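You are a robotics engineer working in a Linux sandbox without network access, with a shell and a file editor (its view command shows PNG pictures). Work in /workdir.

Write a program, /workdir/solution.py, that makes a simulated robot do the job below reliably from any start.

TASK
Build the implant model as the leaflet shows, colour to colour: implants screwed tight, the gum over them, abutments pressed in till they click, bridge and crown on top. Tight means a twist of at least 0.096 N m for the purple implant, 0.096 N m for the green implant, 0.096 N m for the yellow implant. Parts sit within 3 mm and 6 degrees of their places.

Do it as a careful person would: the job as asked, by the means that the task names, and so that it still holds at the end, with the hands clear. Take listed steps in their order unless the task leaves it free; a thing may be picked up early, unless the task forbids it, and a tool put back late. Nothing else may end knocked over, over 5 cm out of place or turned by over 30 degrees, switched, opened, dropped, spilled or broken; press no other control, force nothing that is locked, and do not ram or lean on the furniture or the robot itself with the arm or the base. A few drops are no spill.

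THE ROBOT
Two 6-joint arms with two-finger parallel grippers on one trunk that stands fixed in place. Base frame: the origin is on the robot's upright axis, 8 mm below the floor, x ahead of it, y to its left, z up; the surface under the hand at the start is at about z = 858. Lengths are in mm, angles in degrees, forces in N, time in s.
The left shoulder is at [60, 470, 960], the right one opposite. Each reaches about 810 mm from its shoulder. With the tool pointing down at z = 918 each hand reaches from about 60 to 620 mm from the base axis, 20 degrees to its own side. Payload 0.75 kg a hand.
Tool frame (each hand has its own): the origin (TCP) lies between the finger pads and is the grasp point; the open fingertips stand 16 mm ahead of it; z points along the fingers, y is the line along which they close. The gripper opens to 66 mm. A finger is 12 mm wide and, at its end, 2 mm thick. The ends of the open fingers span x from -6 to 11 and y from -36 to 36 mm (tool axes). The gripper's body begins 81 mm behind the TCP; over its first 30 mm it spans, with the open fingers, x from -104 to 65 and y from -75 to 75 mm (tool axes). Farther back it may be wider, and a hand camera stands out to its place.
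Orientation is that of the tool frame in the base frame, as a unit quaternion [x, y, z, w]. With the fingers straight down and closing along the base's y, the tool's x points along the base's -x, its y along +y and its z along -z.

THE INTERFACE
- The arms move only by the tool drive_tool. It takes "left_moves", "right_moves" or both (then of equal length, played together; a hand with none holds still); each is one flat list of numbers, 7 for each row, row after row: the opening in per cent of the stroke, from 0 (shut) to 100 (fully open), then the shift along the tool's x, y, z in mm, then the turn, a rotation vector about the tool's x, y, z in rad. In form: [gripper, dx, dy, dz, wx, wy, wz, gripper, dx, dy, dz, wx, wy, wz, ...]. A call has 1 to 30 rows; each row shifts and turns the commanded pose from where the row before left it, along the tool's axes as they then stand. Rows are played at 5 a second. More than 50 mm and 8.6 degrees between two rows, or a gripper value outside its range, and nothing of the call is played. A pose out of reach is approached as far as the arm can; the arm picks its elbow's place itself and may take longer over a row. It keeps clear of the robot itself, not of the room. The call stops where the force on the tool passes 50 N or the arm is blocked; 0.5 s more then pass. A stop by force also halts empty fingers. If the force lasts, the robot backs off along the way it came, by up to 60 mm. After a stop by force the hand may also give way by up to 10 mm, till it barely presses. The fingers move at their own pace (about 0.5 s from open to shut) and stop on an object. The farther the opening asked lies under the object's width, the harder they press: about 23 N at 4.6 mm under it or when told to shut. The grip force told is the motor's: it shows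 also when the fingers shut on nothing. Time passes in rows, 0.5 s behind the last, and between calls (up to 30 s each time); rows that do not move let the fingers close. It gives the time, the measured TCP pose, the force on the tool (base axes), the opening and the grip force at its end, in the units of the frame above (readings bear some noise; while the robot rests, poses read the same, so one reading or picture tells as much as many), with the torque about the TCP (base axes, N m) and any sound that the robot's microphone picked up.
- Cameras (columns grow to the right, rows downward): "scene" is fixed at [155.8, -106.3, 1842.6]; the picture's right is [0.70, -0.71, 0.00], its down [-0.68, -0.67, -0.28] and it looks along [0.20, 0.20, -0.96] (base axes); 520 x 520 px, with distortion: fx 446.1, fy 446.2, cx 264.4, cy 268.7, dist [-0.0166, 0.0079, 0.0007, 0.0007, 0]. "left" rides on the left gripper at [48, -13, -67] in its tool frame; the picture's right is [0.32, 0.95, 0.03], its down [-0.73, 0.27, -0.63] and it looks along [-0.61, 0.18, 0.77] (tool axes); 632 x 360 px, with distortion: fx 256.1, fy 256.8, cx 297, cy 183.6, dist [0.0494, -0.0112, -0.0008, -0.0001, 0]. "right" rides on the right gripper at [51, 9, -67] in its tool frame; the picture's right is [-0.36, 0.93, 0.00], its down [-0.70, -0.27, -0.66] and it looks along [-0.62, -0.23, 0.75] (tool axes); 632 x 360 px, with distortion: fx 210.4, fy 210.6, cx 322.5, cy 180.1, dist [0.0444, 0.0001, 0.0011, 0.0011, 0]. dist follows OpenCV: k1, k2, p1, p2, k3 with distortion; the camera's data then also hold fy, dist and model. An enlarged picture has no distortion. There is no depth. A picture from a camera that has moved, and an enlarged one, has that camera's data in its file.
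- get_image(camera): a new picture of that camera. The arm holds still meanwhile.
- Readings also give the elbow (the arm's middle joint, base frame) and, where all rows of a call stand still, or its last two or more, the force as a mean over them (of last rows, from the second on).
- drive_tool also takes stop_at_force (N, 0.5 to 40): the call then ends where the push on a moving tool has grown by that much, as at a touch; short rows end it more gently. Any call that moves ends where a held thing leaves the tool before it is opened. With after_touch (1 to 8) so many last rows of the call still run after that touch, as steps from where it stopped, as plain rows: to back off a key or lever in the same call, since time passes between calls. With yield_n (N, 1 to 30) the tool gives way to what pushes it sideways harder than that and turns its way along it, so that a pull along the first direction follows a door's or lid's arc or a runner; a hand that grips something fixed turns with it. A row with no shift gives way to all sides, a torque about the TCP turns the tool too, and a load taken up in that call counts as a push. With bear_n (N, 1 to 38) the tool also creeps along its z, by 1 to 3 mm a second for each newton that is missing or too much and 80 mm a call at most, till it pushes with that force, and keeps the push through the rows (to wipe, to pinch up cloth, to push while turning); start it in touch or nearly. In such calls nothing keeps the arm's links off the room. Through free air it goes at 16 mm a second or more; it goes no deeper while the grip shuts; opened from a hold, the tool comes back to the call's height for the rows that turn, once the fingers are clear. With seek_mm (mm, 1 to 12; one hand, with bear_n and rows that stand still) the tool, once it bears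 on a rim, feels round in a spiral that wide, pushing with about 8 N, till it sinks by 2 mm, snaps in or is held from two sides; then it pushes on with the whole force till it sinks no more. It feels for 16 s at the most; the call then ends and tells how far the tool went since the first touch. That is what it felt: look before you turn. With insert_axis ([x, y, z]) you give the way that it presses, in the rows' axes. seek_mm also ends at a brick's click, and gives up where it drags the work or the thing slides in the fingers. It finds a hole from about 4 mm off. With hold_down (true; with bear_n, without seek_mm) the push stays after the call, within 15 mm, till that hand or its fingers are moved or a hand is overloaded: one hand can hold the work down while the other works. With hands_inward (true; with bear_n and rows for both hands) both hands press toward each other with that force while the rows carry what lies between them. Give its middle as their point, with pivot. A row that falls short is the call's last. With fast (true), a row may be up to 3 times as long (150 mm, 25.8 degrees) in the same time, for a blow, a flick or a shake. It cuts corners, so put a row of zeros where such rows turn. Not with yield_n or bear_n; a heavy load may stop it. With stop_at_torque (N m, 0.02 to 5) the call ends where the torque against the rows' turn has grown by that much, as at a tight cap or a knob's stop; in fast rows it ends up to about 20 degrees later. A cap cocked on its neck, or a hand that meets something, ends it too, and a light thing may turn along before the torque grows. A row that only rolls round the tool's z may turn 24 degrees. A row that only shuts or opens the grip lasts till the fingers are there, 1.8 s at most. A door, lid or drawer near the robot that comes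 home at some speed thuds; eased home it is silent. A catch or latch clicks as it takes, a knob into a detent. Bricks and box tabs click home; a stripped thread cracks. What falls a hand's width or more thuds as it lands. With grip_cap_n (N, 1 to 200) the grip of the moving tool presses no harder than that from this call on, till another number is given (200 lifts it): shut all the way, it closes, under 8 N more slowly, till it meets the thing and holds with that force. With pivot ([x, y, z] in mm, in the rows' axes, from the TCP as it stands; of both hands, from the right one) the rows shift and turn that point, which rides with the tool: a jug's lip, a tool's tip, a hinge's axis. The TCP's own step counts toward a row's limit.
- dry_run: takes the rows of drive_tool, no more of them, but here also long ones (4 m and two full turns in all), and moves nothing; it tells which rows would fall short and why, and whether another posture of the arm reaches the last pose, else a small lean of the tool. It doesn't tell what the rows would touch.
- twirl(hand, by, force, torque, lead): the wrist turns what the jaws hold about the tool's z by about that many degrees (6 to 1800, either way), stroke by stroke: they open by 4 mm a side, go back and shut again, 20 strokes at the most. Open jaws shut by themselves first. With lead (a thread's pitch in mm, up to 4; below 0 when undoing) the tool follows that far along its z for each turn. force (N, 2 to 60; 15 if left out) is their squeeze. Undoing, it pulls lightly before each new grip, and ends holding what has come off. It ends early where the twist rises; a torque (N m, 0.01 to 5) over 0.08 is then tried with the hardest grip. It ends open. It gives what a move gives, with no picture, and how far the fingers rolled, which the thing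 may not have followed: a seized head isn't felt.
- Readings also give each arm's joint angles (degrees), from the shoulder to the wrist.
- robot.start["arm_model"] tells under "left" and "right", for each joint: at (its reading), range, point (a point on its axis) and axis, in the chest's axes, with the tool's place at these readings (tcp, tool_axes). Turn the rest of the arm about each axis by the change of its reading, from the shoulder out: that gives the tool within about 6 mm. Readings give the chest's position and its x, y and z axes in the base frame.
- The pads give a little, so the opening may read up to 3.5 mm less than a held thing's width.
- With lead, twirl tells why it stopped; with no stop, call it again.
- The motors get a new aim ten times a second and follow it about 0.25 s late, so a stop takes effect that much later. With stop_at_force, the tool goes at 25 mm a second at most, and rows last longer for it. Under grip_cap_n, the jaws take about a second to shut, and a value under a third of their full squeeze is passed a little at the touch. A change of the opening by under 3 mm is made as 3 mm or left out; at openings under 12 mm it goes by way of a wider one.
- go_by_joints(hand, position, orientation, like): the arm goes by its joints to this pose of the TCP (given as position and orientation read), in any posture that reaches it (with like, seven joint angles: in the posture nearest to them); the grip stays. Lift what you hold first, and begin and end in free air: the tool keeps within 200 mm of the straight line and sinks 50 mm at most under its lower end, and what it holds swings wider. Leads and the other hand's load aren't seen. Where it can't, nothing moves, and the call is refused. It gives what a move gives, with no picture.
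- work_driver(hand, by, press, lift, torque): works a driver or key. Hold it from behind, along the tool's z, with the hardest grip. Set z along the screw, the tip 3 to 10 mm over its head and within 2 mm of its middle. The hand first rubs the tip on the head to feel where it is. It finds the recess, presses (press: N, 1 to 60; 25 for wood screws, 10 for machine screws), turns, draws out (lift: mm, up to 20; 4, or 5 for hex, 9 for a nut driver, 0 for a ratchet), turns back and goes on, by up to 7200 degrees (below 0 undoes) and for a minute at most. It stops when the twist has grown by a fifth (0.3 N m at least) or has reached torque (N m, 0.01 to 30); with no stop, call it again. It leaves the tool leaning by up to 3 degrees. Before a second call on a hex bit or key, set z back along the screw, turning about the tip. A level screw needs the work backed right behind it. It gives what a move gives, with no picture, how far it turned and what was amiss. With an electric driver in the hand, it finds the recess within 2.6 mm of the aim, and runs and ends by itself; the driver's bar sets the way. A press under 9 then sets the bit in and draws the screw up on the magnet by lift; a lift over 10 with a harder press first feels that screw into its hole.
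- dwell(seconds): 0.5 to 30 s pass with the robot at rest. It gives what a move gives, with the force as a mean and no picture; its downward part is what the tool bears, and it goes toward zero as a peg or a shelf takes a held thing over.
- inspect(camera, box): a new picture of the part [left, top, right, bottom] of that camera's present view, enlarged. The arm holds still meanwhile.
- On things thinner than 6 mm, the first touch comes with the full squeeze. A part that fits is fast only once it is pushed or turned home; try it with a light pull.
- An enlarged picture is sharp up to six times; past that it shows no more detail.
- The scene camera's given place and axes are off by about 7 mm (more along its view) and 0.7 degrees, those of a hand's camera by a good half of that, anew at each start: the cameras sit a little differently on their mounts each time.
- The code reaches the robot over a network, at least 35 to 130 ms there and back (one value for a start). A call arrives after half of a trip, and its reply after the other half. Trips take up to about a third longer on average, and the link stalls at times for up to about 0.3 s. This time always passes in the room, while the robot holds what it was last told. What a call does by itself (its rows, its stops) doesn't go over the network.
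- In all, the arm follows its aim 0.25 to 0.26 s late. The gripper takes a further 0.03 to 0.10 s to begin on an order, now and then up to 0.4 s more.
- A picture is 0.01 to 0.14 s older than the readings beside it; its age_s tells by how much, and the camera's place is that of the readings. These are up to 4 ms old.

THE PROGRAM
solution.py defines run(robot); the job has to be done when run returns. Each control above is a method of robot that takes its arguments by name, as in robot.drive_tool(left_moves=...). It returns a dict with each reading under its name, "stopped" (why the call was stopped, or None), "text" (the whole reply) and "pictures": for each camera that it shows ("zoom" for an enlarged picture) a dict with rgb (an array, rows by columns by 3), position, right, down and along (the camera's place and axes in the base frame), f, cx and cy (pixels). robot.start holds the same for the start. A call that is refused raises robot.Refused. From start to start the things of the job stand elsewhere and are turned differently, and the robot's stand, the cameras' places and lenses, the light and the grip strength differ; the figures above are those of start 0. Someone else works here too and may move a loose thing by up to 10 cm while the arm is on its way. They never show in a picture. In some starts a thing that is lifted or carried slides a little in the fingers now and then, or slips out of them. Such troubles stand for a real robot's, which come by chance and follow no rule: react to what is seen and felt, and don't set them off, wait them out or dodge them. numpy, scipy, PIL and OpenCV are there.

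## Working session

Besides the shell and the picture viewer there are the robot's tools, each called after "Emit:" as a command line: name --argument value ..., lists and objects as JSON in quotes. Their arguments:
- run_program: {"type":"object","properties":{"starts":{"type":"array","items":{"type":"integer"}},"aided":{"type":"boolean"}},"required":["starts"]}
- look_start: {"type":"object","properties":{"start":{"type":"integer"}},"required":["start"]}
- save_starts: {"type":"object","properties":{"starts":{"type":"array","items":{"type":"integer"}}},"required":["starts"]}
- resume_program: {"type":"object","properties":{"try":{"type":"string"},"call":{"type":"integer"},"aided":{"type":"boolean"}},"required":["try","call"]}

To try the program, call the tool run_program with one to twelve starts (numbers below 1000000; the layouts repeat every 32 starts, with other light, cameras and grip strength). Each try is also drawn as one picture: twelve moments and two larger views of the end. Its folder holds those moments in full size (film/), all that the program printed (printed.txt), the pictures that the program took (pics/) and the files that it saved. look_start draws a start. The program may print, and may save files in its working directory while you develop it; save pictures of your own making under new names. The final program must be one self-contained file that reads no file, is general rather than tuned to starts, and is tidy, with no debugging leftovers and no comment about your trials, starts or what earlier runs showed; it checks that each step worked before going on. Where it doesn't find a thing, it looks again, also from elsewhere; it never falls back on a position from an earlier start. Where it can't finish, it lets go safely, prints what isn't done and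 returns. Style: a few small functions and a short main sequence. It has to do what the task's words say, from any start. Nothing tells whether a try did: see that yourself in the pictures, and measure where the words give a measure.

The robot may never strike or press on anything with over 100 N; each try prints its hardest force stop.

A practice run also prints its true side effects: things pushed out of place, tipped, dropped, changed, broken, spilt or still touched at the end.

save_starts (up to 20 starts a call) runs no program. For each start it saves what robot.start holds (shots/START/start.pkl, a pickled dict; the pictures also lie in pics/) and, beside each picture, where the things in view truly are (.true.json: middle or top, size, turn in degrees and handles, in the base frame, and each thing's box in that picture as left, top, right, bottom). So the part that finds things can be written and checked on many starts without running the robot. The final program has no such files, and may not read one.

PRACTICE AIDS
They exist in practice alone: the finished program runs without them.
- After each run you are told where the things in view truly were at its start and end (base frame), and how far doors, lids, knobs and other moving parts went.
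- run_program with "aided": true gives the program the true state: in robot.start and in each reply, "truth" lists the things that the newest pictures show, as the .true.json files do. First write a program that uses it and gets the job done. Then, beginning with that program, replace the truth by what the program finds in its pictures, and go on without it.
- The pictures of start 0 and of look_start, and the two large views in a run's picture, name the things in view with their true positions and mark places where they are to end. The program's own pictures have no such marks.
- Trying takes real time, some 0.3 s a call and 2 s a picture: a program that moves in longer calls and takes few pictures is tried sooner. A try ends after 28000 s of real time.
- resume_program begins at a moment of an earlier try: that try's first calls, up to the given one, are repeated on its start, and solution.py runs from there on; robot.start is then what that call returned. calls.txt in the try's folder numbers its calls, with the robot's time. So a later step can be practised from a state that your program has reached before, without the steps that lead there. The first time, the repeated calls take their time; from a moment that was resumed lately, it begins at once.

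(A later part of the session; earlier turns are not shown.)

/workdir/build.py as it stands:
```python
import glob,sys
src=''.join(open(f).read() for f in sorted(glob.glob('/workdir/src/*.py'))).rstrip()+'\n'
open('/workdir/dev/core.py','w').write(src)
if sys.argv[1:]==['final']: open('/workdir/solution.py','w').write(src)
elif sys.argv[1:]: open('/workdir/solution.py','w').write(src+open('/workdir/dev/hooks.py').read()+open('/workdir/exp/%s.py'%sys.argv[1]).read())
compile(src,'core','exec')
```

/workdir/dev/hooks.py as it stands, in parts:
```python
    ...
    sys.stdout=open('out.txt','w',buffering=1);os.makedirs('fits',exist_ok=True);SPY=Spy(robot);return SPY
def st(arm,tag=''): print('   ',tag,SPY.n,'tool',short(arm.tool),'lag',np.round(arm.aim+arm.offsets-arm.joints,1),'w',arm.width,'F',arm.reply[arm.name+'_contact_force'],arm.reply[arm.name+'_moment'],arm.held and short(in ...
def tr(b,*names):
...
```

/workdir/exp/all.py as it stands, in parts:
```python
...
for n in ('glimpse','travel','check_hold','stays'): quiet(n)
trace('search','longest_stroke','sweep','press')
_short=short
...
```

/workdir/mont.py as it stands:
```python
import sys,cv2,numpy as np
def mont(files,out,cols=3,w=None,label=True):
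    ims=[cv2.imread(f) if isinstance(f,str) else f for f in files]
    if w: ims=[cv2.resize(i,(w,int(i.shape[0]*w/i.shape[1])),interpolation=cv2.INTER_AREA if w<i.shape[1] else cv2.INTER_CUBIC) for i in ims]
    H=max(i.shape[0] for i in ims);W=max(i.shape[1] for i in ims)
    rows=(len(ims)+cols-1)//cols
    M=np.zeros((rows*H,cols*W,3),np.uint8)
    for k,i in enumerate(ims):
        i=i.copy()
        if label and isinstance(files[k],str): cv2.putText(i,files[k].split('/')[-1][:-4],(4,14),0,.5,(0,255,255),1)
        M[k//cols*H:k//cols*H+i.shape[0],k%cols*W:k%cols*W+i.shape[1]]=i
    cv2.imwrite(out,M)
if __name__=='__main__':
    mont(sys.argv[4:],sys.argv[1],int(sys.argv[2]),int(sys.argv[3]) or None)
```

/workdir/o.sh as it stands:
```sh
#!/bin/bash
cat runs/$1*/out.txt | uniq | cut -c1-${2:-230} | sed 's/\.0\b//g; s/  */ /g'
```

Emit:
run_program --starts '[0,4,10,11]' --aided true

```text
start 0: the program ran to its end; ended at 123 s after 105 calls; force stops 0; side effects: im implant yellow is still touched; picture: runs/021_start0/film.png
truly, at the start (base frame, mm): gum mask middle [390.0, -209.0, 865.0], turned -19.0 degrees; single crown middle [539.0, 391.0, 873.0], turned 174.0 degrees; dental bridge middle [458.0, 294.0, 873.0], turned 167.0 degrees; purple implant middle [555.0, 319.0, 868.0], turned 125.0 degrees; green implant middle [452.0, 405.0, 868.0], turned -105.0 degrees; yellow implant middle [515.0, -77.0, 867.0], turned 75.0 degrees; green abutment middle [493.0, -36.0, 867.0], turned 179.0 degrees; yellow abutment middle [540.0, -170.0, 867.0], turned -8.0 degrees; purple abutment middle [518.0, -263.0, 872.0], turned -44.0 degrees; jawbone model middle [423.0, 24.0, 885.0], turned -101.0 degrees; abutment stand middle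 [409.0, -140.0, 867.0], turned -101.0 degrees; implant stand middle [477.0, 196.0, 880.0], turned 64.0 degrees; end lamp lower arm middle [675.0, -140.0, 1135.0], turned to 0.0 degrees (shut -30.0, open 30.0); end lamp swivel middle [641.0, -155.0, 904.0], turned to 0.0 degrees (shut -70.0, open 70.0)
truly, at the end (base frame, mm): gum mask middle [390.0, -209.0, 865.0], turned -19.0 degrees; single crown middle [539.0, 391.0, 873.0], turned 174.0 degrees; dental bridge middle [458.0, 294.0, 873.0], turned 167.0 degrees; purple implant middle [555.0, 319.0, 868.0], turned 125.0 degrees; green implant middle [452.0, 405.0, 868.0], turned -105.0 degrees; yellow implant middle [435.0, 82.0, 914.0], turned 166.0 degrees; green abutment middle [493.0, -36.0, 867.0], turned 179.0 degrees; yellow abutment middle [540.0, -170.0, 867.0], turned -8.0 degrees; purple abutment middle [518.0, -263.0, 872.0], turned -44.0 degrees; jawbone model middle [423.0, 24.0, 885.0], turned -101.0 degrees; implant stand middle [477.0, 196.0, 880.0], turned 64.0 degrees; abutment stand middle [409.0, -140.0, 867.0], turned -101.0 degrees; implant model leaflet middle [732.0, 86.0, 983.0], turned -86.0 degrees; end lamp swivel middle [641.0, -155.0, 904.0], turned to 0.0 degrees (shut -70.0, open 70.0); end lamp lower arm middle [675.0, -140.0, 1135.0], turned to 0.0 degrees (shut -30.0, open 30.0)
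truly, parts that move: end lamp lower arm turns from -30 (shut) to 30 (open) degrees: 0 at the start, 0 to 0 on the way, 0 at the end; end lamp swivel turns from -70 (shut) to 70 (open) degrees: 0 at the start, 0 to 0 on the way, 0 at the end
VERDICT ['gum', 'bridge', 'crown', 'yellow implant', 'yellow abutment', 'purple implant', 'purple abutment', 'green implant', 'green abutment']

start 4: the program ran to its end; ended at 128 s after 101 calls; force stops 0; side effects: im implant yellow is still touched; picture: runs/021_start4/film.png
truly, at the start (base frame, mm): gum mask middle [405.0, -242.0, 859.0], turned -21.0 degrees; single crown middle [471.0, 443.0, 868.0], turned -104.0 degrees; dental bridge middle [350.0, 362.0, 868.0], turned 80.0 degrees; purple implant middle [522.0, 182.0, 862.0], turned -169.0 degrees; green implant middle [501.0, 268.0, 862.0], turned 35.0 degrees; yellow implant middle [495.0, 40.0, 861.0], turned -77.0 degrees; green abutment middle [545.0, -67.0, 861.0], turned -134.0 degrees; yellow abutment middle [475.0, -202.0, 866.0], turned -1.0 degrees; purple abutment middle [508.0, -131.0, 861.0], turned -110.0 degrees; abutment stand middle [407.0, -128.0, 861.0], turned -93.0 degrees; jawbone model middle [401.0, 33.0, 880.0], turned -92.0 degrees; implant stand middle [425.0, 197.0, 869.0], turned -89.0 degrees; end lamp lower arm middle [670.0, -91.0, 1129.0], turned to 0.0 degrees (shut -30.0, open 30.0); end lamp swivel middle [638.0, -110.0, 897.0], turned to 0.0 degrees (shut -70.0, open 70.0); implant model leaflet middle [657.0, 168.0, 978.0], turned -96.0 degrees
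truly, at the end (base frame, mm): gum mask middle [405.0, -242.0, 859.0], turned -21.0 degrees; single crown middle [471.0, 443.0, 868.0], turned -104.0 degrees; dental bridge middle [350.0, 362.0, 868.0], turned 80.0 degrees; purple implant middle [522.0, 182.0, 862.0], turned -169.0 degrees; green implant middle [501.0, 268.0, 862.0], turned 35.0 degrees; yellow implant middle [404.0, 95.0, 913.0], turned -108.0 degrees; green abutment middle [545.0, -67.0, 861.0], turned -134.0 degrees; yellow abutment middle [475.0, -202.0, 866.0], turned -1.0 degrees; purple abutment middle [508.0, -131.0, 861.0], turned -110.0 degrees; jawbone model middle [401.0, 33.0, 880.0], turned -92.0 degrees; implant stand middle [425.0, 197.0, 869.0], turned -89.0 degrees; abutment stand middle [407.0, -128.0, 861.0], turned -93.0 degrees; implant model leaflet middle [657.0, 168.0, 978.0], turned -96.0 degrees; end lamp swivel middle [638.0, -110.0, 897.0], turned to 0.0 degrees (shut -70.0, open 70.0); end lamp lower arm middle [670.0, -91.0, 1129.0], turned to 0.0 degrees (shut -30.0, open 30.0)
truly, parts that move: end lamp lower arm turns from -30 (shut) to 30 (open) degrees: 0 at the start, 0 to 0 on the way, 0 at the end; end lamp swivel turns from -70 (shut) to 70 (open) degrees: 0 at the start, 0 to 0 on the way, 0 at the end
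VERDICT ['gum', 'bridge', 'crown', 'yellow implant', 'yellow abutment', 'purple implant', 'purple abutment', 'green implant', 'green abutment']

start 10: the program ran to its end; ended at 132 s after 104 calls; force stops 0; side effects: im implant yellow is still touched; picture: runs/021_start10/film.png
truly, at the start (base frame, mm): gum mask middle [390.0, -242.0, 864.0], turned -13.0 degrees; single crown middle [433.0, 348.0, 872.0], turned 22.0 degrees; dental bridge middle [341.0, 282.0, 872.0], turned 178.0 degrees; purple implant middle [467.0, 292.0, 867.0], turned 51.0 degrees; green implant middle [451.0, 79.0, 867.0], turned -89.0 degrees; yellow implant middle [329.0, 339.0, 866.0], turned 6.0 degrees; green abutment middle [514.0, -137.0, 865.0], turned 39.0 degrees; yellow abutment middle [474.0, -230.0, 871.0], turned -97.0 degrees; purple abutment middle [397.0, -199.0, 865.0], turned 139.0 degrees; jawbone model middle [360.0, 35.0, 884.0], turned -93.0 degrees; implant stand middle [388.0, 204.0, 874.0], turned -85.0 degrees; abutment stand middle [443.0, -155.0, 866.0], turned -110.0 degrees; end lamp lower arm middle [634.0, -84.0, 1134.0], turned to 0.0 degrees (shut -30.0, open 30.0); implant model leaflet middle [612.0, 223.0, 986.0], turned -90.0 degrees; end lamp swivel middle [603.0, -105.0, 902.0], turned to 0.0 degrees (shut -70.0, open 70.0)
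truly, at the end (base frame, mm): gum mask middle [390.0, -242.0, 864.0], turned -13.0 degrees; single crown middle [433.0, 348.0, 872.0], turned 22.0 degrees; dental bridge middle [341.0, 282.0, 872.0], turned 178.0 degrees; purple implant middle [467.0, 292.0, 867.0], turned 51.0 degrees; green implant middle [451.0, 79.0, 867.0], turned -89.0 degrees; yellow implant middle [363.0, 96.0, 914.0], turned 55.0 degrees; green abutment middle [514.0, -137.0, 865.0], turned 39.0 degrees; yellow abutment middle [474.0, -230.0, 871.0], turned -97.0 degrees; purple abutment middle [397.0, -199.0, 865.0], turned 139.0 degrees; jawbone model middle [360.0, 35.0, 884.0], turned -93.0 degrees; implant stand middle [388.0, 204.0, 874.0], turned -85.0 degrees; implant model leaflet middle [612.0, 223.0, 986.0], turned -90.0 degrees; abutment stand middle [443.0, -155.0, 866.0], turned -110.0 degrees; end lamp swivel middle [603.0, -105.0, 902.0], turned to 0.0 degrees (shut -70.0, open 70.0); end lamp lower arm middle [634.0, -84.0, 1134.0], turned to 0.0 degrees (shut -30.0, open 30.0); putty tub lid middle [809.0, 123.0, 892.0], turned 97.0 degrees
truly, parts that move: end lamp lower arm turns from -30 (shut) to 30 (open) degrees: 0 at the start, 0 to 0 on the way, 0 at the end; end lamp swivel turns from -70 (shut) to 70 (open) degrees: 0 at the start, 0 to 0 on the way, 0 at the end
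VERDICT ['gum', 'bridge', 'crown', 'yellow implant', 'yellow abutment', 'purple implant', 'purple abutment', 'green implant', 'green abutment']

start 11: the program ran to its end; ended at 135 s after 108 calls; force stops 0; side effects: im implant yellow is still touched; picture: runs/021_start11/film.png
truly, at the start (base frame, mm): gum mask middle [485.0, -407.0, 859.0], turned 156.0 degrees; single crown middle [521.0, -121.0, 867.0], turned -72.0 degrees; dental bridge middle [470.0, 304.0, 867.0], turned 17.0 degrees; purple implant middle [445.0, 109.0, 861.0], turned -52.0 degrees; green implant middle [330.0, -131.0, 862.0], turned 113.0 degrees; yellow implant middle [479.0, 185.0, 861.0], turned -96.0 degrees; green abutment middle [383.0, -369.0, 865.0], turned -20.0 degrees; yellow abutment middle [532.0, -308.0, 860.0], turned 150.0 degrees; purple abutment middle [531.0, -208.0, 861.0], turned 101.0 degrees; abutment stand middle [434.0, -298.0, 874.0], turned -41.0 degrees; jawbone model middle [427.0, -126.0, 878.0], turned -96.0 degrees; end lamp lower arm middle [690.0, -267.0, 1129.0], turned to 0.0 degrees (shut -30.0, open 30.0); implant stand middle [458.0, 29.0, 874.0], turned -157.0 degrees
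truly, at the end (base frame, mm): gum mask middle [485.0, -407.0, 859.0], turned 156.0 degrees; single crown middle [521.0, -121.0, 867.0], turned -72.0 degrees; dental bridge middle [470.0, 304.0, 867.0], turned 17.0 degrees; purple implant middle [445.0, 109.0, 861.0], turned -52.0 degrees; green implant middle [330.0, -131.0, 862.0], turned 113.0 degrees; yellow implant middle [433.0, -68.0, 907.0], turned 104.0 degrees; green abutment middle [383.0, -369.0, 865.0], turned -20.0 degrees; yellow abutment middle [532.0, -308.0, 860.0], turned 150.0 degrees; purple abutment middle [531.0, -208.0, 861.0], turned 101.0 degrees; jawbone model middle [427.0, -126.0, 878.0], turned -96.0 degrees; implant stand middle [458.0, 29.0, 874.0], turned -157.0 degrees; abutment stand middle [434.0, -298.0, 874.0], turned -41.0 degrees; implant model leaflet middle [707.0, 21.0, 977.0], turned -102.0 degrees; end lamp swivel middle [657.0, -285.0, 897.0], turned to 0.0 degrees (shut -70.0, open 70.0); end lamp lower arm middle [690.0, -267.0, 1129.0], turned to 0.0 degrees (shut -30.0, open 30.0)
truly, parts that move: end lamp lower arm turns from -30 (shut) to 30 (open) degrees: 0 at the start, 0 to 0 on the way, 0 at the end; end lamp swivel turns from -70 (shut) to 70 (open) degrees: 0 at the start, 0 to 0 on the way, 0 at the end; syringe screw plunger turns from 0 (shut) to 360 (open) degrees: 0 at the start, 0 to 0 on the way, 0 at the end; teaching lamp swivel turns from -70 (shut) to 70 (open) degrees: -0 at the start, -0 to -0 on the way, -0 at the end
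VERDICT ['gum', 'bridge', 'crown', 'yellow implant', 'yellow abutment', 'purple implant', 'purple abutment', 'green implant', 'green abutment']
```

```bash
cd /workdir && ./o.sh 021_start0 170; tail -22 runs/021_start4/out.txt | head -8 | cut -c1-200
```

```text
[6 3s] search(jaw scene ()) -> True
[64 87s] search(tall stand scene ()) -> True
[65 87s] search(low stand scene ()) -> True
[66 87s] search(first lamp scene ()) -> True
[66 87s] search(second lamp scene ()) -> False
[67 87s] search(gum scene ()) -> True
[68 87s] search(bridge scene ()) -> True
[70 87s] search(crown scene ()) -> True
[71 87s] search(yellow implant scene ()) -> True
[73 87s] search(purple implant scene ()) -> True
[75 87s] search(green implant scene ()) -> True
[76 87s] search(yellow abutment scene ()) -> True
[77 87s] search(purple abutment scene ()) -> True
[78 87s] search(green abutment scene ()) -> True
scale 0.9281635089014177
 = jaw [422.5 24.4 858.6] t0/0 h-101.7 | err [0. 0. 0.] true [423, 24, 885] 0 -101
 = leaflet [742.4 100.7 859.9] t0.1/-9 h-86.2 | err [11.6 14.4 -4.4] true [732, 86, 983] 0 -86
 = gum [ 388.3 -208.3 858.9] t0.2/149 h-19.4 | err [-1.2 0.3 0.8] true [390, -209, 865] 0 -19
 = bridge [457.4 292.2 858.8] t0.1/-4 h167.3 | err [-0.1 -2.2 1.1] true [458, 294, 873] 0 167
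 = crown [538.4 388. 858.7] t0.1/-146 h178.2 | err [-0.1 -3.4 1.2] true [539, 391, 873] 0 174
 = tall stand [469.7 179.6 881.4] t90.8/64 h154.2 | err [ 0.4 -1.7 1.1] true [477, 196, 880] 90 64
 = low stand [ 408.4 -140.1 858.7] t0.1/35 h168.4 | err [-0.1 -0.4 0.9] true [409, -140, 867] 180 -101
 = first lamp [ 635.7 -153.8 858.7] t0.2/-58 h167.8
 = second lamp None
 = yellow implant [497.7 -65.3 863.7] t76.1/-39 h-43.5 | err [-1.3 -1.1 1.5] true [515, -77, 867] 79 75
 = yellow abutment [ 547.8 -161. 871.2] t103.6/-139 h38.5 | err [-1.9 -0.2 0.8] true [540, -170, 867] 103 -8
 = purple implant [535.1 319.6 865.3] t81.1/-6 h-14.8 | err [ 0.7 -1.9 0.4] true [555, 319, 868] 81 125
 = purple abutment [ 516.2 -263. 886.6] t177.9/162 h-49.6 | err [-1.8 -0.2 0.6] true [518, -263, 872] 180 -44
 = green implant [468.8 390.5 867.3] t84.9/141 h77.3 | err [ 1.4 -2.2 1. ] true [452, 405, 868] 83 -105
 = green abutment [500.5 -26. 871.7] t105.2/-131 h56.4 | err [-0.9 -0.4 1. ] true [493, -36, 867] 104 179
[78 87s] mount(yellow implant)
 [81 87s] stays(yellow abutment ()) -> False
 [82 87s] search(yellow abutment scene ()) -> True
 = yellow implant [497.7 -65.3 863.7] t76.1/-39 h-43.5 | err [-1.3 -1.1 1.5] true [515, -77, 867] 79 75
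SNAPSHOT 82
 [82] plan [497.7 -65.3 863.7] t76.1/-39 h-43.5 (<-2.9 right [522. -88. 881.] t21 o36 w22> <-4.1 right [426. 77. 935.] t60 o30 w22>) GOAL 1.1s
 [84] plan [498.6 -64.8 864.1] t78.6/-38 h-31.7 (<-3 right [522. -87. 880.] t18 o36 w22> <-4.5 right [426. 77. 933.] t68 o30 w22>) GOAL 1.2s
 [91] grasp [-28.3 -0.4 22.7] t113/0 h30.9 21.4
 [91 108s] insert(yellow implant <-4.5 right [426. 77. 933.] t68 o30 w22>)
 [93] grasp [-28.2 -0.4 22.9] t113.3/0 h30.6 21.4
 [102 123s] press(right yellow implant) -> True
 insert RAISED NameError("name 'seat' is not defined")
 mount RAISED NameError("name 'seat' is not defined")
Traceback (most recent call last):
 File "solution.py", line 1538, in run
 try: _run(robot)
 ~~~~^^^^^^^
 File "solution.py", line 1398, in run
 mount(bench, part)
 ~~~~~^^^^^^^^^^^^^
 File "solution.py", line 1440, in g
 try: r=f(*a,**k)
 ~^^^^^^^^
 File "solution.py", line 1377, in mount
 elif put and insert(bench, part, put):
 ~~~~~~^^^^^^^^^^^^^^^^^^
 File "solution.py", line 1440, in g
 try: r=f(*a,**k)
 ~^^^^^^^^
 File "solution.py", line 1299, in insert
 home = press(bench, arm, part)
 File "solution.py", line 1489, in g
 r=o(*a,**k);f(*a);return r
 ~^^^^
 File "solution.py", line 1508, in <lambda>
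 after('press',lambda b,a,p:st(a,'pressed'))
 ~~^^^^^^^^^^^^^
 File "solution.py", line 1482, in st
 def st(arm,tag=''): print(' ',tag,SPY.n,'tool',short(arm.tool),'lag',np.round(arm.aim+arm.offsets-arm.joints,1),'w',arm.width,'F',arm.reply[arm.name+'_contact_force
 
NameError: name 'seat' is not defined. Did you mean: 'set'?

 V gum [235. 12.1 -53.6] 0 82
 V bridge [-291.3 -17.2 -69.9] 0 -92
 V crown [-323.6 43.8 -69.9] 0 -85
 V yellow implant [-0.4 0.7 9.9] 0 -93
 V yellow abutment [226.9 151.9 -63.3] 103 93
 V purple implant [-295.2 73.3 -36.1] 81 -134
 V purple abutment [283.2 148. -58.3] 180 57
 V green implant [-438.3 -44.2 -36.1] 83 -4
 V green abutment [-13.3 80.2 -63.3] 104 -80
VERDICT ['gum', 'bridge', 'crown', 'yellow implant', 'yellow abutment', 'purple implant', 'purple abutment', 'green implant', 'green abutment']
real 173.31602573394775
  File "solution.py", line 1489, in g
    r=o(*a,**k);f(*a);return r
                ~^^^^
  File "solution.py", line 1508, in <lambda>
    after('press',lambda b,a,p:st(a,'pressed'))
                               ~~^^^^^^^^^^^^^
  File "solution.py", line 1482, in st
    def st(arm,tag=''): print('   ',tag,SPY.n,'tool',short(arm.tool),'lag',np.round(arm.aim+arm.offsets-arm.joints,1),'w',arm.width,'F',arm.reply[arm.name+'_contact_force'],arm.reply[arm.name+'_moment
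```

```bash
cd /workdir && sed -i 's/inv(seat(B,arm.held,0))/inv(B.seat(arm.held,0))/' dev/hooks.py && cat >> build.py <<'EOF'
import dis,builtins,types
def names(c):
    for i in dis.get_instructions(c): yield i.opname,i.argval
    for k in c.co_consts:
        if isinstance(k,types.CodeType): yield from names(k)
N=[(o,a) for o,a in names(compile(open('/workdir/solution.py').read(),'s','exec')) if isinstance(a,str)]
und={a for o,a in N if o in('LOAD_GLOBAL','LOAD_NAME')}-{a for o,a in N if o in('STORE_NAME','STORE_GLOBAL')}-set(dir(builtins))
if und: print('UNDEFINED',und)
EOF
sed -i "s/^trace('search','longest_stroke','sweep','press')/trace('longest_stroke','sweep','press');quiet('search')/" exp/all.py; python build.py all
```

```text
(no output)
```

Emit:
run_program --starts '[0,4,10,11]' --aided true

```text
start 0: the program ran to its end; ended at 1096 s after 699 calls; force stops 0; side effects: none; picture: runs/022_start0/film.png
truly, at the start (base frame, mm): gum mask middle [390.0, -209.0, 865.0], turned -19.0 degrees; single crown middle [539.0, 391.0, 873.0], turned 174.0 degrees; dental bridge middle [458.0, 294.0, 873.0], turned 167.0 degrees; purple implant middle [555.0, 319.0, 868.0], turned 125.0 degrees; green implant middle [452.0, 405.0, 868.0], turned -105.0 degrees; yellow implant middle [515.0, -77.0, 867.0], turned 75.0 degrees; green abutment middle [493.0, -36.0, 867.0], turned 179.0 degrees; yellow abutment middle [540.0, -170.0, 867.0], turned -8.0 degrees; purple abutment middle [518.0, -263.0, 872.0], turned -44.0 degrees; jawbone model middle [423.0, 24.0, 885.0], turned -101.0 degrees; abutment stand middle [409.0, -140.0, 867.0], turned -101.0 degrees; implant stand middle [477.0, 196.0, 880.0], turned 64.0 degrees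; end lamp lower arm middle [675.0, -140.0, 1135.0], turned to 0.0 degrees (shut -30.0, open 30.0); end lamp swivel middle [641.0, -155.0, 904.0], turned to 0.0 degrees (shut -70.0, open 70.0)
truly, at the end (base frame, mm): gum mask middle [421.0, 25.0, 918.0], turned -101.0 degrees; single crown middle [432.0, 83.0, 942.0], turned -103.0 degrees; dental bridge middle [417.0, 7.0, 942.0], turned -101.0 degrees; purple implant middle [425.0, 45.0, 904.0], turned -99.0 degrees; abutment stand middle [409.0, -140.0, 867.0], turned -101.0 degrees; jawbone model middle [421.0, 26.0, 885.0], turned -101.0 degrees; implant stand middle [477.0, 196.0, 880.0], turned 64.0 degrees
truly, parts that move: end lamp lower arm turns from -30 (shut) to 30 (open) degrees: 0 at the start, 0 to 0 on the way, 0 at the end; end lamp swivel turns from -70 (shut) to 70 (open) degrees: 0 at the start, 0 to 0 on the way, 0 at the end; syringe screw plunger turns from 0 (shut) to 360 (open) degrees: 0 at the start, 0 to 0 on the way, 0 at the end; syringe screw plunger turns from 0 (shut) to 360 (open) degrees: 0 at the start, 0 to 0 on the way, 0 at the end; teaching lamp swivel turns from -70 (shut) to 70 (open) degrees: -0 at the start, -0 to -0 on the way, -0 at the end; syringe screw plunger turns from 0 (shut) to 360 (open) degrees: 0 at the start, 0 to 0 on the way, 0 at the end
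VERDICT OK

start 4: the program ran to its end; ended at 382 s after 264 calls; force stops 0; side effects: none; picture: runs/022_start4/film.png
truly, at the start (base frame, mm): gum mask middle [405.0, -242.0, 859.0], turned -21.0 degrees; single crown middle [471.0, 443.0, 868.0], turned -104.0 degrees; dental bridge middle [350.0, 362.0, 868.0], turned 80.0 degrees; purple implant middle [522.0, 182.0, 862.0], turned -169.0 degrees; green implant middle [501.0, 268.0, 862.0], turned 35.0 degrees; yellow implant middle [495.0, 40.0, 861.0], turned -77.0 degrees; green abutment middle [545.0, -67.0, 861.0], turned -134.0 degrees; yellow abutment middle [475.0, -202.0, 866.0], turned -1.0 degrees; purple abutment middle [508.0, -131.0, 861.0], turned -110.0 degrees; abutment stand middle [407.0, -128.0, 861.0], turned -93.0 degrees; jawbone model middle [401.0, 33.0, 880.0], turned -92.0 degrees; implant stand middle [425.0, 197.0, 869.0], turned -89.0 degrees; end lamp lower arm middle [670.0, -91.0, 1129.0], turned to 0.0 degrees (shut -30.0, open 30.0); end lamp swivel middle [638.0, -110.0, 897.0], turned to 0.0 degrees (shut -70.0, open 70.0); implant model leaflet middle [657.0, 168.0, 978.0], turned -96.0 degrees
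truly, at the end (base frame, mm): gum mask middle [405.0, -242.0, 859.0], turned -21.0 degrees; single crown middle [471.0, 443.0, 868.0], turned -104.0 degrees; dental bridge middle [350.0, 362.0, 868.0], turned 80.0 degrees; purple implant middle [522.0, 182.0, 862.0], turned -169.0 degrees; green implant middle [501.0, 268.0, 862.0], turned 35.0 degrees; yellow implant middle [403.0, 96.0, 900.0], turned 86.0 degrees; green abutment middle [545.0, -67.0, 861.0], turned -134.0 degrees; yellow abutment middle [475.0, -202.0, 866.0], turned -1.0 degrees; purple abutment middle [508.0, -131.0, 861.0], turned -110.0 degrees; abutment stand middle [407.0, -128.0, 861.0], turned -93.0 degrees; implant stand middle [425.0, 197.0, 869.0], turned -89.0 degrees; jawbone model middle [401.0, 34.0, 880.0], turned -92.0 degrees
truly, parts that move: end lamp lower arm turns from -30 (shut) to 30 (open) degrees: 0 at the start, 0 to 0 on the way, 0 at the end; end lamp swivel turns from -70 (shut) to 70 (open) degrees: 0 at the start, 0 to 0 on the way, 0 at the end
VERDICT ['gum', 'bridge', 'crown', 'yellow abutment', 'purple implant', 'purple abutment', 'green implant', 'green abutment']

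start 10: the program ran to its end; ended at 1093 s after 690 calls; force stops 0; side effects: none; picture: runs/022_start10/film.png
truly, at the start (base frame, mm): gum mask middle [390.0, -242.0, 864.0], turned -13.0 degrees; single crown middle [433.0, 348.0, 872.0], turned 22.0 degrees; dental bridge middle [341.0, 282.0, 872.0], turned 178.0 degrees; purple implant middle [467.0, 292.0, 867.0], turned 51.0 degrees; green implant middle [451.0, 79.0, 867.0], turned -89.0 degrees; yellow implant middle [329.0, 339.0, 866.0], turned 6.0 degrees; green abutment middle [514.0, -137.0, 865.0], turned 39.0 degrees; yellow abutment middle [474.0, -230.0, 871.0], turned -97.0 degrees; purple abutment middle [397.0, -199.0, 865.0], turned 139.0 degrees; jawbone model middle [360.0, 35.0, 884.0], turned -93.0 degrees; implant stand middle [388.0, 204.0, 874.0], turned -85.0 degrees; abutment stand middle [443.0, -155.0, 866.0], turned -110.0 degrees; end lamp lower arm middle [634.0, -84.0, 1134.0], turned to 0.0 degrees (shut -30.0, open 30.0); implant model leaflet middle [612.0, 223.0, 986.0], turned -90.0 degrees; end lamp swivel middle [603.0, -105.0, 902.0], turned to 0.0 degrees (shut -70.0, open 70.0)
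truly, at the end (base frame, mm): gum mask middle [358.0, 31.0, 918.0], turned -94.0 degrees; single crown middle [362.0, 93.0, 944.0], turned 87.0 degrees; dental bridge middle [357.0, 11.0, 944.0], turned 86.0 degrees; purple implant middle [359.0, 52.0, 904.0], turned -45.0 degrees; green implant middle [354.0, -29.0, 904.0], turned -34.0 degrees; yellow implant middle [362.0, 93.0, 904.0], turned 166.0 degrees; purple abutment middle [359.0, 52.0, 931.0], turned 10.0 degrees; jawbone model middle [358.0, 32.0, 884.0], turned -94.0 degrees; implant stand middle [388.0, 204.0, 874.0], turned -85.0 degrees; abutment stand middle [443.0, -155.0, 866.0], turned -110.0 degrees
truly, parts that move: end lamp lower arm turns from -30 (shut) to 30 (open) degrees: 0 at the start, 0 to 0 on the way, 0 at the end; end lamp swivel turns from -70 (shut) to 70 (open) degrees: 0 at the start, 0 to 0 on the way, 0 at the end; syringe screw plunger turns from 0 (shut) to 360 (open) degrees: -0 at the start, -0 to -0 on the way, -0 at the end
VERDICT OK

start 11: the program ran to its end; ended at 848 s after 516 calls; force stops 0; side effects: none; picture: runs/022_start11/film.png
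truly, at the start (base frame, mm): gum mask middle [485.0, -407.0, 859.0], turned 156.0 degrees; single crown middle [521.0, -121.0, 867.0], turned -72.0 degrees; dental bridge middle [470.0, 304.0, 867.0], turned 17.0 degrees; purple implant middle [445.0, 109.0, 861.0], turned -52.0 degrees; green implant middle [330.0, -131.0, 862.0], turned 113.0 degrees; yellow implant middle [479.0, 185.0, 861.0], turned -96.0 degrees; green abutment middle [383.0, -369.0, 865.0], turned -20.0 degrees; yellow abutment middle [532.0, -308.0, 860.0], turned 150.0 degrees; purple abutment middle [531.0, -208.0, 861.0], turned 101.0 degrees; abutment stand middle [434.0, -298.0, 874.0], turned -41.0 degrees; jawbone model middle [427.0, -126.0, 878.0], turned -96.0 degrees; end lamp lower arm middle [690.0, -267.0, 1129.0], turned to 0.0 degrees (shut -30.0, open 30.0); implant stand middle [458.0, 29.0, 874.0], turned -157.0 degrees
truly, at the end (base frame, mm): gum mask middle [485.0, -407.0, 859.0], turned 156.0 degrees; single crown middle [521.0, -121.0, 867.0], turned -72.0 degrees; dental bridge middle [470.0, 304.0, 867.0], turned 17.0 degrees; purple implant middle [426.0, -107.0, 897.0], turned -154.0 degrees; green implant middle [419.0, -185.0, 897.0], turned -161.0 degrees; yellow implant middle [430.0, -69.0, 897.0], turned 154.0 degrees; green abutment middle [383.0, -369.0, 865.0], turned -20.0 degrees; yellow abutment middle [532.0, -308.0, 860.0], turned 150.0 degrees; purple abutment middle [531.0, -208.0, 861.0], turned 101.0 degrees; jawbone model middle [425.0, -127.0, 878.0], turned -96.0 degrees; abutment stand middle [434.0, -298.0, 874.0], turned -41.0 degrees
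truly, parts that move: end lamp lower arm turns from -30 (shut) to 30 (open) degrees: 0 at the start, 0 to 0 on the way, 0 at the end; end lamp swivel turns from -70 (shut) to 70 (open) degrees: 0 at the start, 0 to 0 on the way, 0 at the end; syringe screw plunger turns from 0 (shut) to 360 (open) degrees: 0 at the start, 0 to 0 on the way, -0 at the end; teaching lamp swivel turns from -70 (shut) to 70 (open) degrees: -0 at the start, -0 to -0 on the way, -0 at the end; end lamp upper arm turns from -35 (shut) to 35 (open) degrees: 0 at the start, 0 to 0 on the way, 0 at the end; syringe screw plunger turns from 0 (shut) to 360 (open) degrees: 0 at the start, 0 to 0 on the way, 0 at the end; syringe screw plunger turns from 0 (shut) to 360 (open) degrees: -0 at the start, -0 to -0 on the way, -0 at the end; syringe screw plunger turns from 0 (shut) to 360 (open) degrees: -0 at the start, -0 to -0 on the way, -0 at the end
VERDICT ['gum', 'bridge', 'crown', 'yellow abutment', 'purple abutment', 'green abutment']
```

```bash
cd /workdir
./o.sh 022_start0 190 | tail -n +17 | grep -v -e SNAPSHOT -e 'insert(' -e ' = ' | sed 's/tool \[.*lag/lag/'
```

```text
[79 86s] mount(yellow implant)
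 [82 86s] stays(yellow abutment ()) -> False
 [83] plan [498. -65.5 863.4] t76.3/-39 h-37.2 (<-2.9 right [522. -88. 881.] t21 o36 w22> <-4.1 right [427. 77. 934.] t60 o30 w22>) GOAL 1.2s
 [85] plan [498.5 -65.1 864. ] t78.7/-38 h-28.5 (<-2.9 right [522. -87. 880.] t18 o36 w22> <-4.5 right [426. 77. 933.] t68 o30 w22>) GOAL 1.2s
 [92] grasp [-28.6 -0.4 23.4] t113.1/0 h30 21.4
 [94] grasp [-28.5 -0.4 23.6] t113.3/0 h29.8 21.4
 [101 121s] press(right yellow implant) -> True
 pressed 101 lag [ 0. -0.1 0.1 1. -0.2 -1.1] w 21.1 F [2, 1.9, 6.2] [0.08, -0.02, -0.15] [ 0.6 -0.2 -18.9] t1/-171 h119.5
 insert -> True
[104 125s] tighten(yellow implant)
 [104 125s] longest_stroke(yellow implant) -> (left 0 -160 160)
 tighten -> True
 tw 10 7 8 9 8 5 3 6 3 8 2 5 10 16 18 21 21 15 23 23 25 21 23 26 43 level -30
[203 298s] mount(purple implant)
 [207 301s] stays(yellow abutment ()) -> False
 [208] plan [535.6 319.5 865. ] t81.1/-6 h25.4 (<-0 left [573. 316. 876.] t6 o36 w22> <-3.8 left [421. 43. 938.] t75 o30 w22>) GOAL 1.1s
 [210] plan [535.3 321.6 862.8] t81.9/-6 h-19.8 (<-0.7 left [572. 318. 874.] t1 o36 w22> <-4.2 left [421. 43. 937.] t82 o30 w22>) GOAL 1.1s
 [217] grasp [37.7 -2.1 10.9] t100.4/175 h-172.8 21.3
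 [219] grasp [37.9 -2.1 10.5] t99.5/175 h-172.5 21.1
 [220 323s] glimpse(left jaw) -> False
 insert -> False
 [220 323s] set_down(purple implant <-0 left [569. 260. 876.] t1 o36 w22>)
 [228 341s] stays(yellow abutment ()) -> False
 [229] plan [561.3 294.1 863.9] t80.3/-75 h-81.8 (<-0.1 left [569. 263. 876.] t13 o36 w22> <-3.3 left [420. 41. 932.] t67 o30 w22>) GOAL 1.1s
 [231] plan [561.4 294.5 863.4] t80.7/-76 h-82.9 (<-0.3 left [569. 263. 876.] t13 o36 w22> <-3.3 left [420. 41. 932.] t67 o30 w22>) GOAL 1.2s
 [239] grasp [-29.5 -0.5 19.2] t111.7/1 h2.4 21.8
 [242] grasp [-29.4 -0.4 19.2] t111.8/1 h2.3 21.8
 [248 377s] press(left purple implant) -> True
 pressed 248 lag [ 0. 0.4 -0.7 -0.3 0.2 0.5] w 21.6 F [-1.4, 8, 4.8] [-0.09, 0.05, 0.01] [ -0.6 0.3 -17.7] t1.3/11 h133.9
 insert -> True
[251 381s] tighten(purple implant)
 [251 381s] longest_stroke(purple implant) -> (left 0 -160 160)
 tighten -> True
 tw 4 6 5 4 7 4 7 9 4 9 7 2 3 7 7 1 5 11 14 14 21 21 23 21 38 level -30
[353 554s] mount(green implant)
 [357 558s] stays(yellow abutment ()) -> False
 [358] plan [469.2 390.5 866.9] t84.9/141 h152.2 (<-0.6 left [438. 416. 872.] t40 o36 w22> <-2.3 left [410. -29. 940.] t45 o30 w22>) GOAL 1.1s
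 [360] plan [468.1 391.5 863.8] t84.1/142 h169.1 (<-1.7 left [436. 416. 869.] t47 o36 w22> <-2.1 left [410. -30. 940.] t38 o30 w22>) GOAL 1.1s
 [371] grasp [24.2 -1.2 32.8] t142.3/175 h176.3 22.1
 [374] grasp [24.1 -1.1 32.9] t142.3/176 h176.5 22.1
 [384 602s] press(left green implant) -> True
 pressed 384 lag [ 0.1 0.1 -0.8 0.4 0.2 -0.7] w 22.1 F [1.2, -1.1, 3.7] [0.06, 0.19, -0.09] [ -0.1 -0.7 -17.7] t0.8/62 h8.2
 insert -> True
[387 606s] tighten(green implant)
 [387 606s] longest_stroke(green implant) -> (right 0 -160 160)
 tighten -> True
 tw 4 5 3 7 10 6 6 7 8 7 9 4 10 10 4 7 9 18 26 22 22 25 23 22 44 level -30
[488 779s] mount(gum)
 [492 782s] stays(yellow abutment ()) -> False
 [493] plan [ 388.6 -208.6 858.5] t0.2/149 h-19.4 (<-0.2 right [ 408. -215. 874.] t20 o59 w45> <-3 right [416. 5. 927.] t20 o53 w45>) GOAL 0.4s
 [495] plan [ 390.3 -209.9 857.9] t0.2/122 h-19.3 (<-0.2 right [ 410. -217. 874.] t20 o59 w45> <-3 right [416. 5. 927.] t20 o53 w45>) GOAL 0.5s
 [504] grasp [13.9 -0.4 22.6] t160.7/1 h179.9 44.4
 [506] grasp [14. -0.5 22.6] t160.7/2 h179.9 44.4
 [510 807s] press(right gum) -> True
 pressed 510 lag [ 0. 0.1 0.3 -0. 0.5 -0.1] w 44.4 F [1.3, 1.3, 7.7] [0.08, -0.08, -0.07] [ 0.9 -0.4 -0.2] t0.8/154 h-0.3
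 insert -> True
[513 811s] mount(yellow abutment)
 [517 817s] stays(yellow abutment ()) -> False
 [518] plan [ 548.1 -161.3 870.8] t103.7/-139 h40.4 (<-1.8 right [ 531. -177. 876.] t36 o27 w13> <-5.1 right [423. 78. 937.] t68 o21 w13>) GOAL 1.1s
 [520] plan [ 550.5 -160.7 871.5] t105.8/-138 h44.9 (<-2.7 right [ 533. -176. 875.] t38 o27 w13> <-5.1 right [423. 78. 937.] t68 o21 w13>) GOAL 1.0s
 [531] grasp [-15.1 -0.1 18.9] t114.3/0 h5.1 11.5
 [533] grasp [-14.9 -0.1 18.9] t114.6/0 h5.1 11.5
 <542 drive_tool> heard: snap
 [542 855s] press(right yellow abutment) -> True
 pressed 542 lag [ 0.1 1.2 0.7 1. -0.2 -0.2] w 11.5 F [-3.3, -5.4, 13.4] [0.16, -0.39, -0.14] [0.3 0.9 4.8] t0.8/-122 h124.9
 insert -> True
[545 859s] mount(purple abutment)
 [549] plan [ 516.7 -263.4 886.3] t177.3/159 h-54.7 (<-3.5 right [ 509. -261. 881.] t35 o34 w20> <-3.6 right [ 520. -213. 877.] t40 o34 w20>) stage 2.5s
 [551] plan [ 518.7 -263.2 887.2] t178.5/147 h-53.6 (<-3.5 right [ 512. -259. 882.] t36 o34 w20> <-3.6 right [ 520. -213. 877.] t40 o34 w20>) stage 2.4s
 [558] grasp [ 9.9 -0.1 0.6] t35.5/-179 h24.5 18.9
 [558 882s] set_down(purple abutment <-3.6 right [ 520. -213. 877.] t40 o34 w20>)
 [566 898s] stays(purple abutment ()) -> False
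 [567] plan [ 518.4 -220.3 871.1] t104.7/124 h-44.2 (<-1.5 right [ 505. -201. 875.] t37 o27 w13> <-5.1 right [426. 35. 937.] t67 o21 w13>) GOAL 1.3s
 [569] plan [ 520.7 -220.8 871.6] t105.8/125 h-43.4 (<-1.5 right [ 507. -202. 875.] t38 o27 w13> <-5.1 right [426. 35. 937.] t67 o21 w13>) GOAL 1.2s
 [579] grasp [-15.5 -0.1 20.8] t115.9/-0 h6.9 11.5
 [581] grasp [-15.1 -0.1 21.2] t117.5/-0 h6.5 11.5
 <593 drive_tool> heard: snap
 [593 937s] press(right purple abutment) -> True
 pressed 593 lag [-0.1 1.6 1.4 -2.4 -0.3 0.5] w 11.5 F [-1.8, 1.6, 17.9] [0.26, -0.14, -0.06] [-1.1 0.3 4.6] t0.4/69 h-156.9
 insert -> True
[596 941s] mount(green abutment)
 [600] plan [500.9 -26.2 871.3] t105.1/-131 h6.3 (<-0.3 right [488. -41. 876.] t15 o27 w13> <-0.1 right [501. -53. 876.] t13 o27 w13>) stage 1.2s
 [602] plan [502.3 -25.9 870.9] t105/-131 h4 (<-0.5 right [489. -40. 876.] t15 o27 w13> <-0.1 right [501. -53. 876.] t13 o27 w13>) stage 1.1s
 [608] grasp [-17.6 -0.3 10.5] t90.7/0 h-87 11.5
 [608 960s] set_down(green abutment <-0.1 right [501. -53. 876.] t13 o27 w13>)
 [616 973s] stays(green abutment ()) -> False
 [617] plan [491.8 -33.2 870.8] t103.3/-88 h77.3 (<-1.3 right [493. -56. 876.] t36 o27 w13> <-5.1 right [399. -29. 938.] t67 o21 w13>) GOAL 1.4s
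 [619] plan [492.7 -32.9 870.7] t104.5/-87 h74.3 (<-1.8 right [494. -56. 875.] t37 o27 w13> <-5.1 right [399. -29. 938.] t67 o21 w13>) GOAL 1.7s
 [632] grasp [-14.9 0.1 19.5] t114.1/-1 h-7.6 11.5
 [635] grasp [-14.8 0. 19.7] t114.3/-1 h-7.5 11.5
 <644 drive_tool> heard: snap
 [644 1016s] press(right green abutment) -> True
 pressed 644 lag [-0.2 0.4 1.1 1.3 -1. 0.3] w 11.5 F [-5.9, -10.8, 12.6] [-0.08, -0.4, 0.12] [-0.7 -0.1 5.5] t0.9/149 h79.3
 insert -> True
[647 1021s] mount(bridge)
 [651] plan [457.8 292.2 858.4] t0.1/-8 h167.2 (<-0.2 left [463. 291. 878.] t20 o49 w35> <-2.2 left [420. 10. 946.] t20 o43 w35>) GOAL 0.6s
 [653] plan [457.8 294.6 854.3] t0.1/-14 h167 (<-0.2 left [463. 293. 874.] t20 o49 w35> <-2.2 left [420. 10. 946.] t20 o43 w35>) GOAL 0.6s
 [658] grasp [-2.7 0.2 23.6] t160.3/1 h-4.9 34.2
 [660] grasp [-2.5 0.2 23.7] t159.2/1 h-9.8 33.8
 [665 1047s] press(left bridge) -> True
 pressed 665 lag [-0. 0. -0.9 0. 0.3 -0.4] w 33.8 F [4.9, -4.2, 3.3] [0.12, 0.25, -0.12] [-1. -0.3 14.6] t1.2/42 h-0.2
 insert -> True
[668 1052s] mount(crown)
 [672] plan [538.9 388. 858.3] t0.1/-148 h178.2 (<-0 left [542. 388. 879.] t0 o49 w35> <-1.7 left [433. 86. 948.] t0 o43 w35>) GOAL 0.5s
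 [674] plan [538.8 391.3 854.3] t0.1/-157 h176.1 (<-0 left [542. 391. 875.] t0 o49 w35> <-1.7 left [433. 86. 948.] t0 o43 w35>) GOAL 0.5s
 [682] grasp [ 2.4 0.3 21.5] t176.4/7 h0.5 34
 [684] grasp [ 2.4 0.3 21.4] t176.2/6 h0.7 34
 [692 1087s] press(left crown) -> True
 pressed 692 lag [-0. -0. -0.8 0.1 0.3 -0.2] w 34 F [-1.9, 1.6, 2.8] [0.19, 0.19, 0] [-1.2 -0.2 14.3] t1.3/46 h0
 insert -> True
 V gum [ 1. 0.2 -0.6] 0 0
 V bridge [-0.2 -0.3 -0.9] 0 0
 V crown [ 0.7 -0.1 -0.9] 0 -2
 V yellow implant [ 0.7 -0.1 -0.1] 0 -48
 V yellow abutment [ 0.7 -0.1 -0.3] 0 141
 V purple implant [ 0.2 0.3 -0.1] 0 2
 V purple abutment [ 0.2 0.3 -0.3] 0 -170
 V green implant [ 0.2 0.3 -0.1] 0 -133
 V green abutment [ 0.2 0.3 -0.3] 0 -63
VERDICT OK
real 1559.794276714325
```

```bash
cd /workdir && ./o.sh 022_start4 190 | grep -v -e SNAPSHOT -e ' V ' | tail -12;  ./o.sh 022_start11 190 | grep -v -e SNAPSHOT -e ' V ' | tail -9; grep -h -e ' tw ' -e real runs/022_*/out.txt
```

```text
 = purple implant [514. 161.6 859.6] t80.9/61 h40.8 | err [-1.3 -0.6 0.3] true [522, 182, 862] 81 -169
 [252] plan [514. 161.6 859.6] t80.9/61 h40.8 (None None) stage 2.4s
 = purple implant [514. 161.6 859.6] t80.9/61 h40.8 | err [-1.3 -0.6 0.3] true [522, 182, 862] 81 -169
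 [255] plan [514. 161.6 859.6] t80.9/61 h40.8 (None None) stage 2.5s
 = purple implant [514. 161.6 859.6] t80.9/61 h40.8 | err [-1.3 -0.6 0.3] true [522, 182, 862] 81 -169
 [258] plan [514. 161.6 859.6] t80.9/61 h40.8 (None None) stage 2.5s
 = purple implant [514. 161.6 859.6] t80.9/61 h40.8 | err [-1.3 -0.6 0.3] true [522, 182, 862] 81 -169
 [261] plan [514. 161.6 859.6] t80.9/61 h40.8 (None None) stage 2.4s
 mount RAISED Trouble('the purple implant would not go on its place')
Stopped: the purple implant would not go on its place. Not done: purple implant, green implant, gum, yellow abutment, purple abutment, green abutment, bridge, crown.
VERDICT ['gum', 'bridge', 'crown', 'yellow abutment', 'purple implant', 'purple abutment', 'green implant', 'green abutment']
real 633.3662052154541
 [503 814s] search(gum left ()) -> False
 [506 825s] search(gum left ()) -> False
 [509 836s] search(gum left ()) -> False
 [512 844s] search(gum left ()) -> False
 [512 844s] sweep(gum) -> False
 mount RAISED Trouble('the gum was not found')
Stopped: the gum was not found. Not done: gum, yellow abutment, purple abutment, green abutment, bridge, crown.
VERDICT ['gum', 'bridge', 'crown', 'yellow abutment', 'purple abutment', 'green abutment']
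real 1224.841983795166
   tw 10 7 8 9 8 5 3 6 3 8 2 5 10 16 18 21 21 15 23 23 25 21 23 26 43 level -30
   tw 4 6 5 4 7 4 7 9 4 9 7 2 3 7 7 1 5 11 14 14 21 21 23 21 38 level -30
   tw 4 5 3 7 10 6 6 7 8 7 9 4 10 10 4 7 9 18 26 22 22 25 23 22 44 level -30
real 1559.794276714325
   tw 9 5 7 7 8 3 5 8 7 3 12 9 7 8 16 15 23 13 20 23 23 25 23 23 41 level -30
   tw 7 6 4 5 6 4 9 5 5 6 7 2 2 1 5 13 8 25 19 19 13 21 21 21 48 level -30
   tw 6 9 9 3 4 9 5 4 9 10 12 13 24 22 19 18 22 25 25 19 17 22 22 24 36 level -30
real 1489.381855249405
   tw 8 9 3 11 6 5 2 10 7 9 12 4 11 12 17 15 10 9 6 5 21 21 26 27 36 level -30
   tw 3 6 10 9 5 2 4 7 9 3 10 11 8 19 8 20 16 21 21 26 29 21 19 22 36 level -30
   tw 3 7 7 8 1 5 4 4 2 5 12 16 18 16 9 4 4 17 19 22 21 22 23 25 32 level -30
real 1224.841983795166
   tw 10 8 3 7 5 5 6 8 8 10 3 7 8 8 5 8 15 17 21 23 22 25 21 16 32 level -30
real 633.3662052154541
```

```bash
cd /workdir && ./o.sh 022_start4 150 | head -8; ./o.sh 022_start11 150 | head -20; ls runs/022_start11/fits | grep gum | head -30 | tr '\n' ' '; python mont.py /tmp/m.png 3 500 runs/022_start4/fits/*leaflet* runs/022_start11/fits/*leaflet* runs/022_start0/fits/*leaflet* runs/022_start0/fits/0220* runs/022_start0/fits/0653* runs/022_start0/fits/0674* $(ls runs/022_start11/fits/*gum* | sed -n '1p;$p')
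```

```text
scale 0.9804728487447365
 = jaw [404.5 32.3 852.7] t0/0 h-92.5 | err [0. 0. 0.] true [401, 33, 880] 0 -92
 = leaflet [659.3 167.1 856.6] t0.5/-74 h-96 | err [-0.3 -1.4 3.5] true [657, 168, 978] 0 -96
 = gum [ 407.5 -241.6 853.3] t0.5/176 h-21.1 | err [-1. 1.1 1.1] true [405, -242, 859] 0 -21
 = bridge [353.3 358.9 853. ] t0.5/143 h80.2 | err [-0.3 -2.4 0.6] true [350, 362, 868] 0 80
 = crown [473.5 438.4 852.7] t0.1/175 h-104.9 | err [-1. -3.9 0.7] true [471, 443, 868] 0 -104
 = tall stand [428.5 195.4 853.2] t0.4/176 h-179.5 | err [-0.1 -0.9 1.3] true [425, 197, 869] 0 -89
 = low stand [ 409.5 -128.4 853.5] t0.6/-173 h176.6 | err [-1.1 0.3 1.7] true [407, -128, 861] 0 -93
[69 94s] search(second lamp scene ()) -> False
[71 94s] search(gum scene ()) -> False
scale 0.9217861985826922
 = jaw [ 425.5 -128.8 852.4] t0/0 h-96.1 | err [0. 0. 0.] true [427, -126, 878] 0 -96
 = leaflet [713.4 -13.3 854.7] t0.8/63 h-102.5 | err [ 9.1 -30.1 -4.9] true [707, 21, 977] 0 -102
 = gum None | err None true [485, -407, 859] 0 156
 = bridge [467.7 300.2 852.5] t0.2/-7 h17.2 | err [-0.8 -1. 0.2] true [470, 304, 867] 0 17
 = crown [ 518. -120.3 852.4] t0.1/72 h107.5 | err [-1.5 3.6 0.3] true [521, -121, 867] 0 -72
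 = tall stand [458.6 42.7 874.8] t90.5/-97 h-7.4 | err [-0.1 0. 0. ] true [458, 29, 874] 90 -157
 = low stand [ 432. -289.8 874.8] t90.7/-93 h-2.7 | err [-1. 1.8 0.1] true [434, -298, 874] 90 -41
 = first lamp [ 650.3 -285.8 852.8] t0.8/34 h120
 = second lamp None
 = yellow implant [458.6 175.2 857.9] t78.9/17 h-9.7 | err [ 0.1 -1.2 0.1] true [479, 185, 861] 79 -96
 = yellow abutment [ 519.8 -319.1 864.8] t103.4/46 h-132.4 | err [-1.5 1.5 1. ] true [532, -308, 860] 103 150
 = purple implant [451.1 87.1 858.7] t80.5/113 h140.9 | err [-0.2 -0.6 0.4] true [445, 109, 861] 81 -52
 = purple abutment [ 536.5 -200.1 864.8] t103.4/-128 h71.1 | err [-1.3 0.2 -0.1] true [531, -208, 861] 104 101
 = green implant [ 309.6 -138.3 860.2] t83.4/15 h19.6 | err [ 0.5 0.7 -0.1] true [330, -131, 862] 83 113
 = green abutment [ 382. -389.1 866.3] t107.5/94 h-98.3 | err [-0.5 -4.1 -3.5] true [383, -369, 865] 180 -20
[79 94s] mount(yellow implant)
 [82 94s] stays(gum ()) -> False
0070_gum.jpg 0071_gum.jpg 0083_gum.jpg 0084_gum.jpg 0215_gum.jpg 0216_gum.jpg 0342_gum.jpg 0343_gum.jpg 0475_gum.jpg 0476_gum.jpg 0479_gum.jpg 0482_gum.jpg 0485_gum.jpg 0489_gum.jpg 0493_gum.jpg 
```

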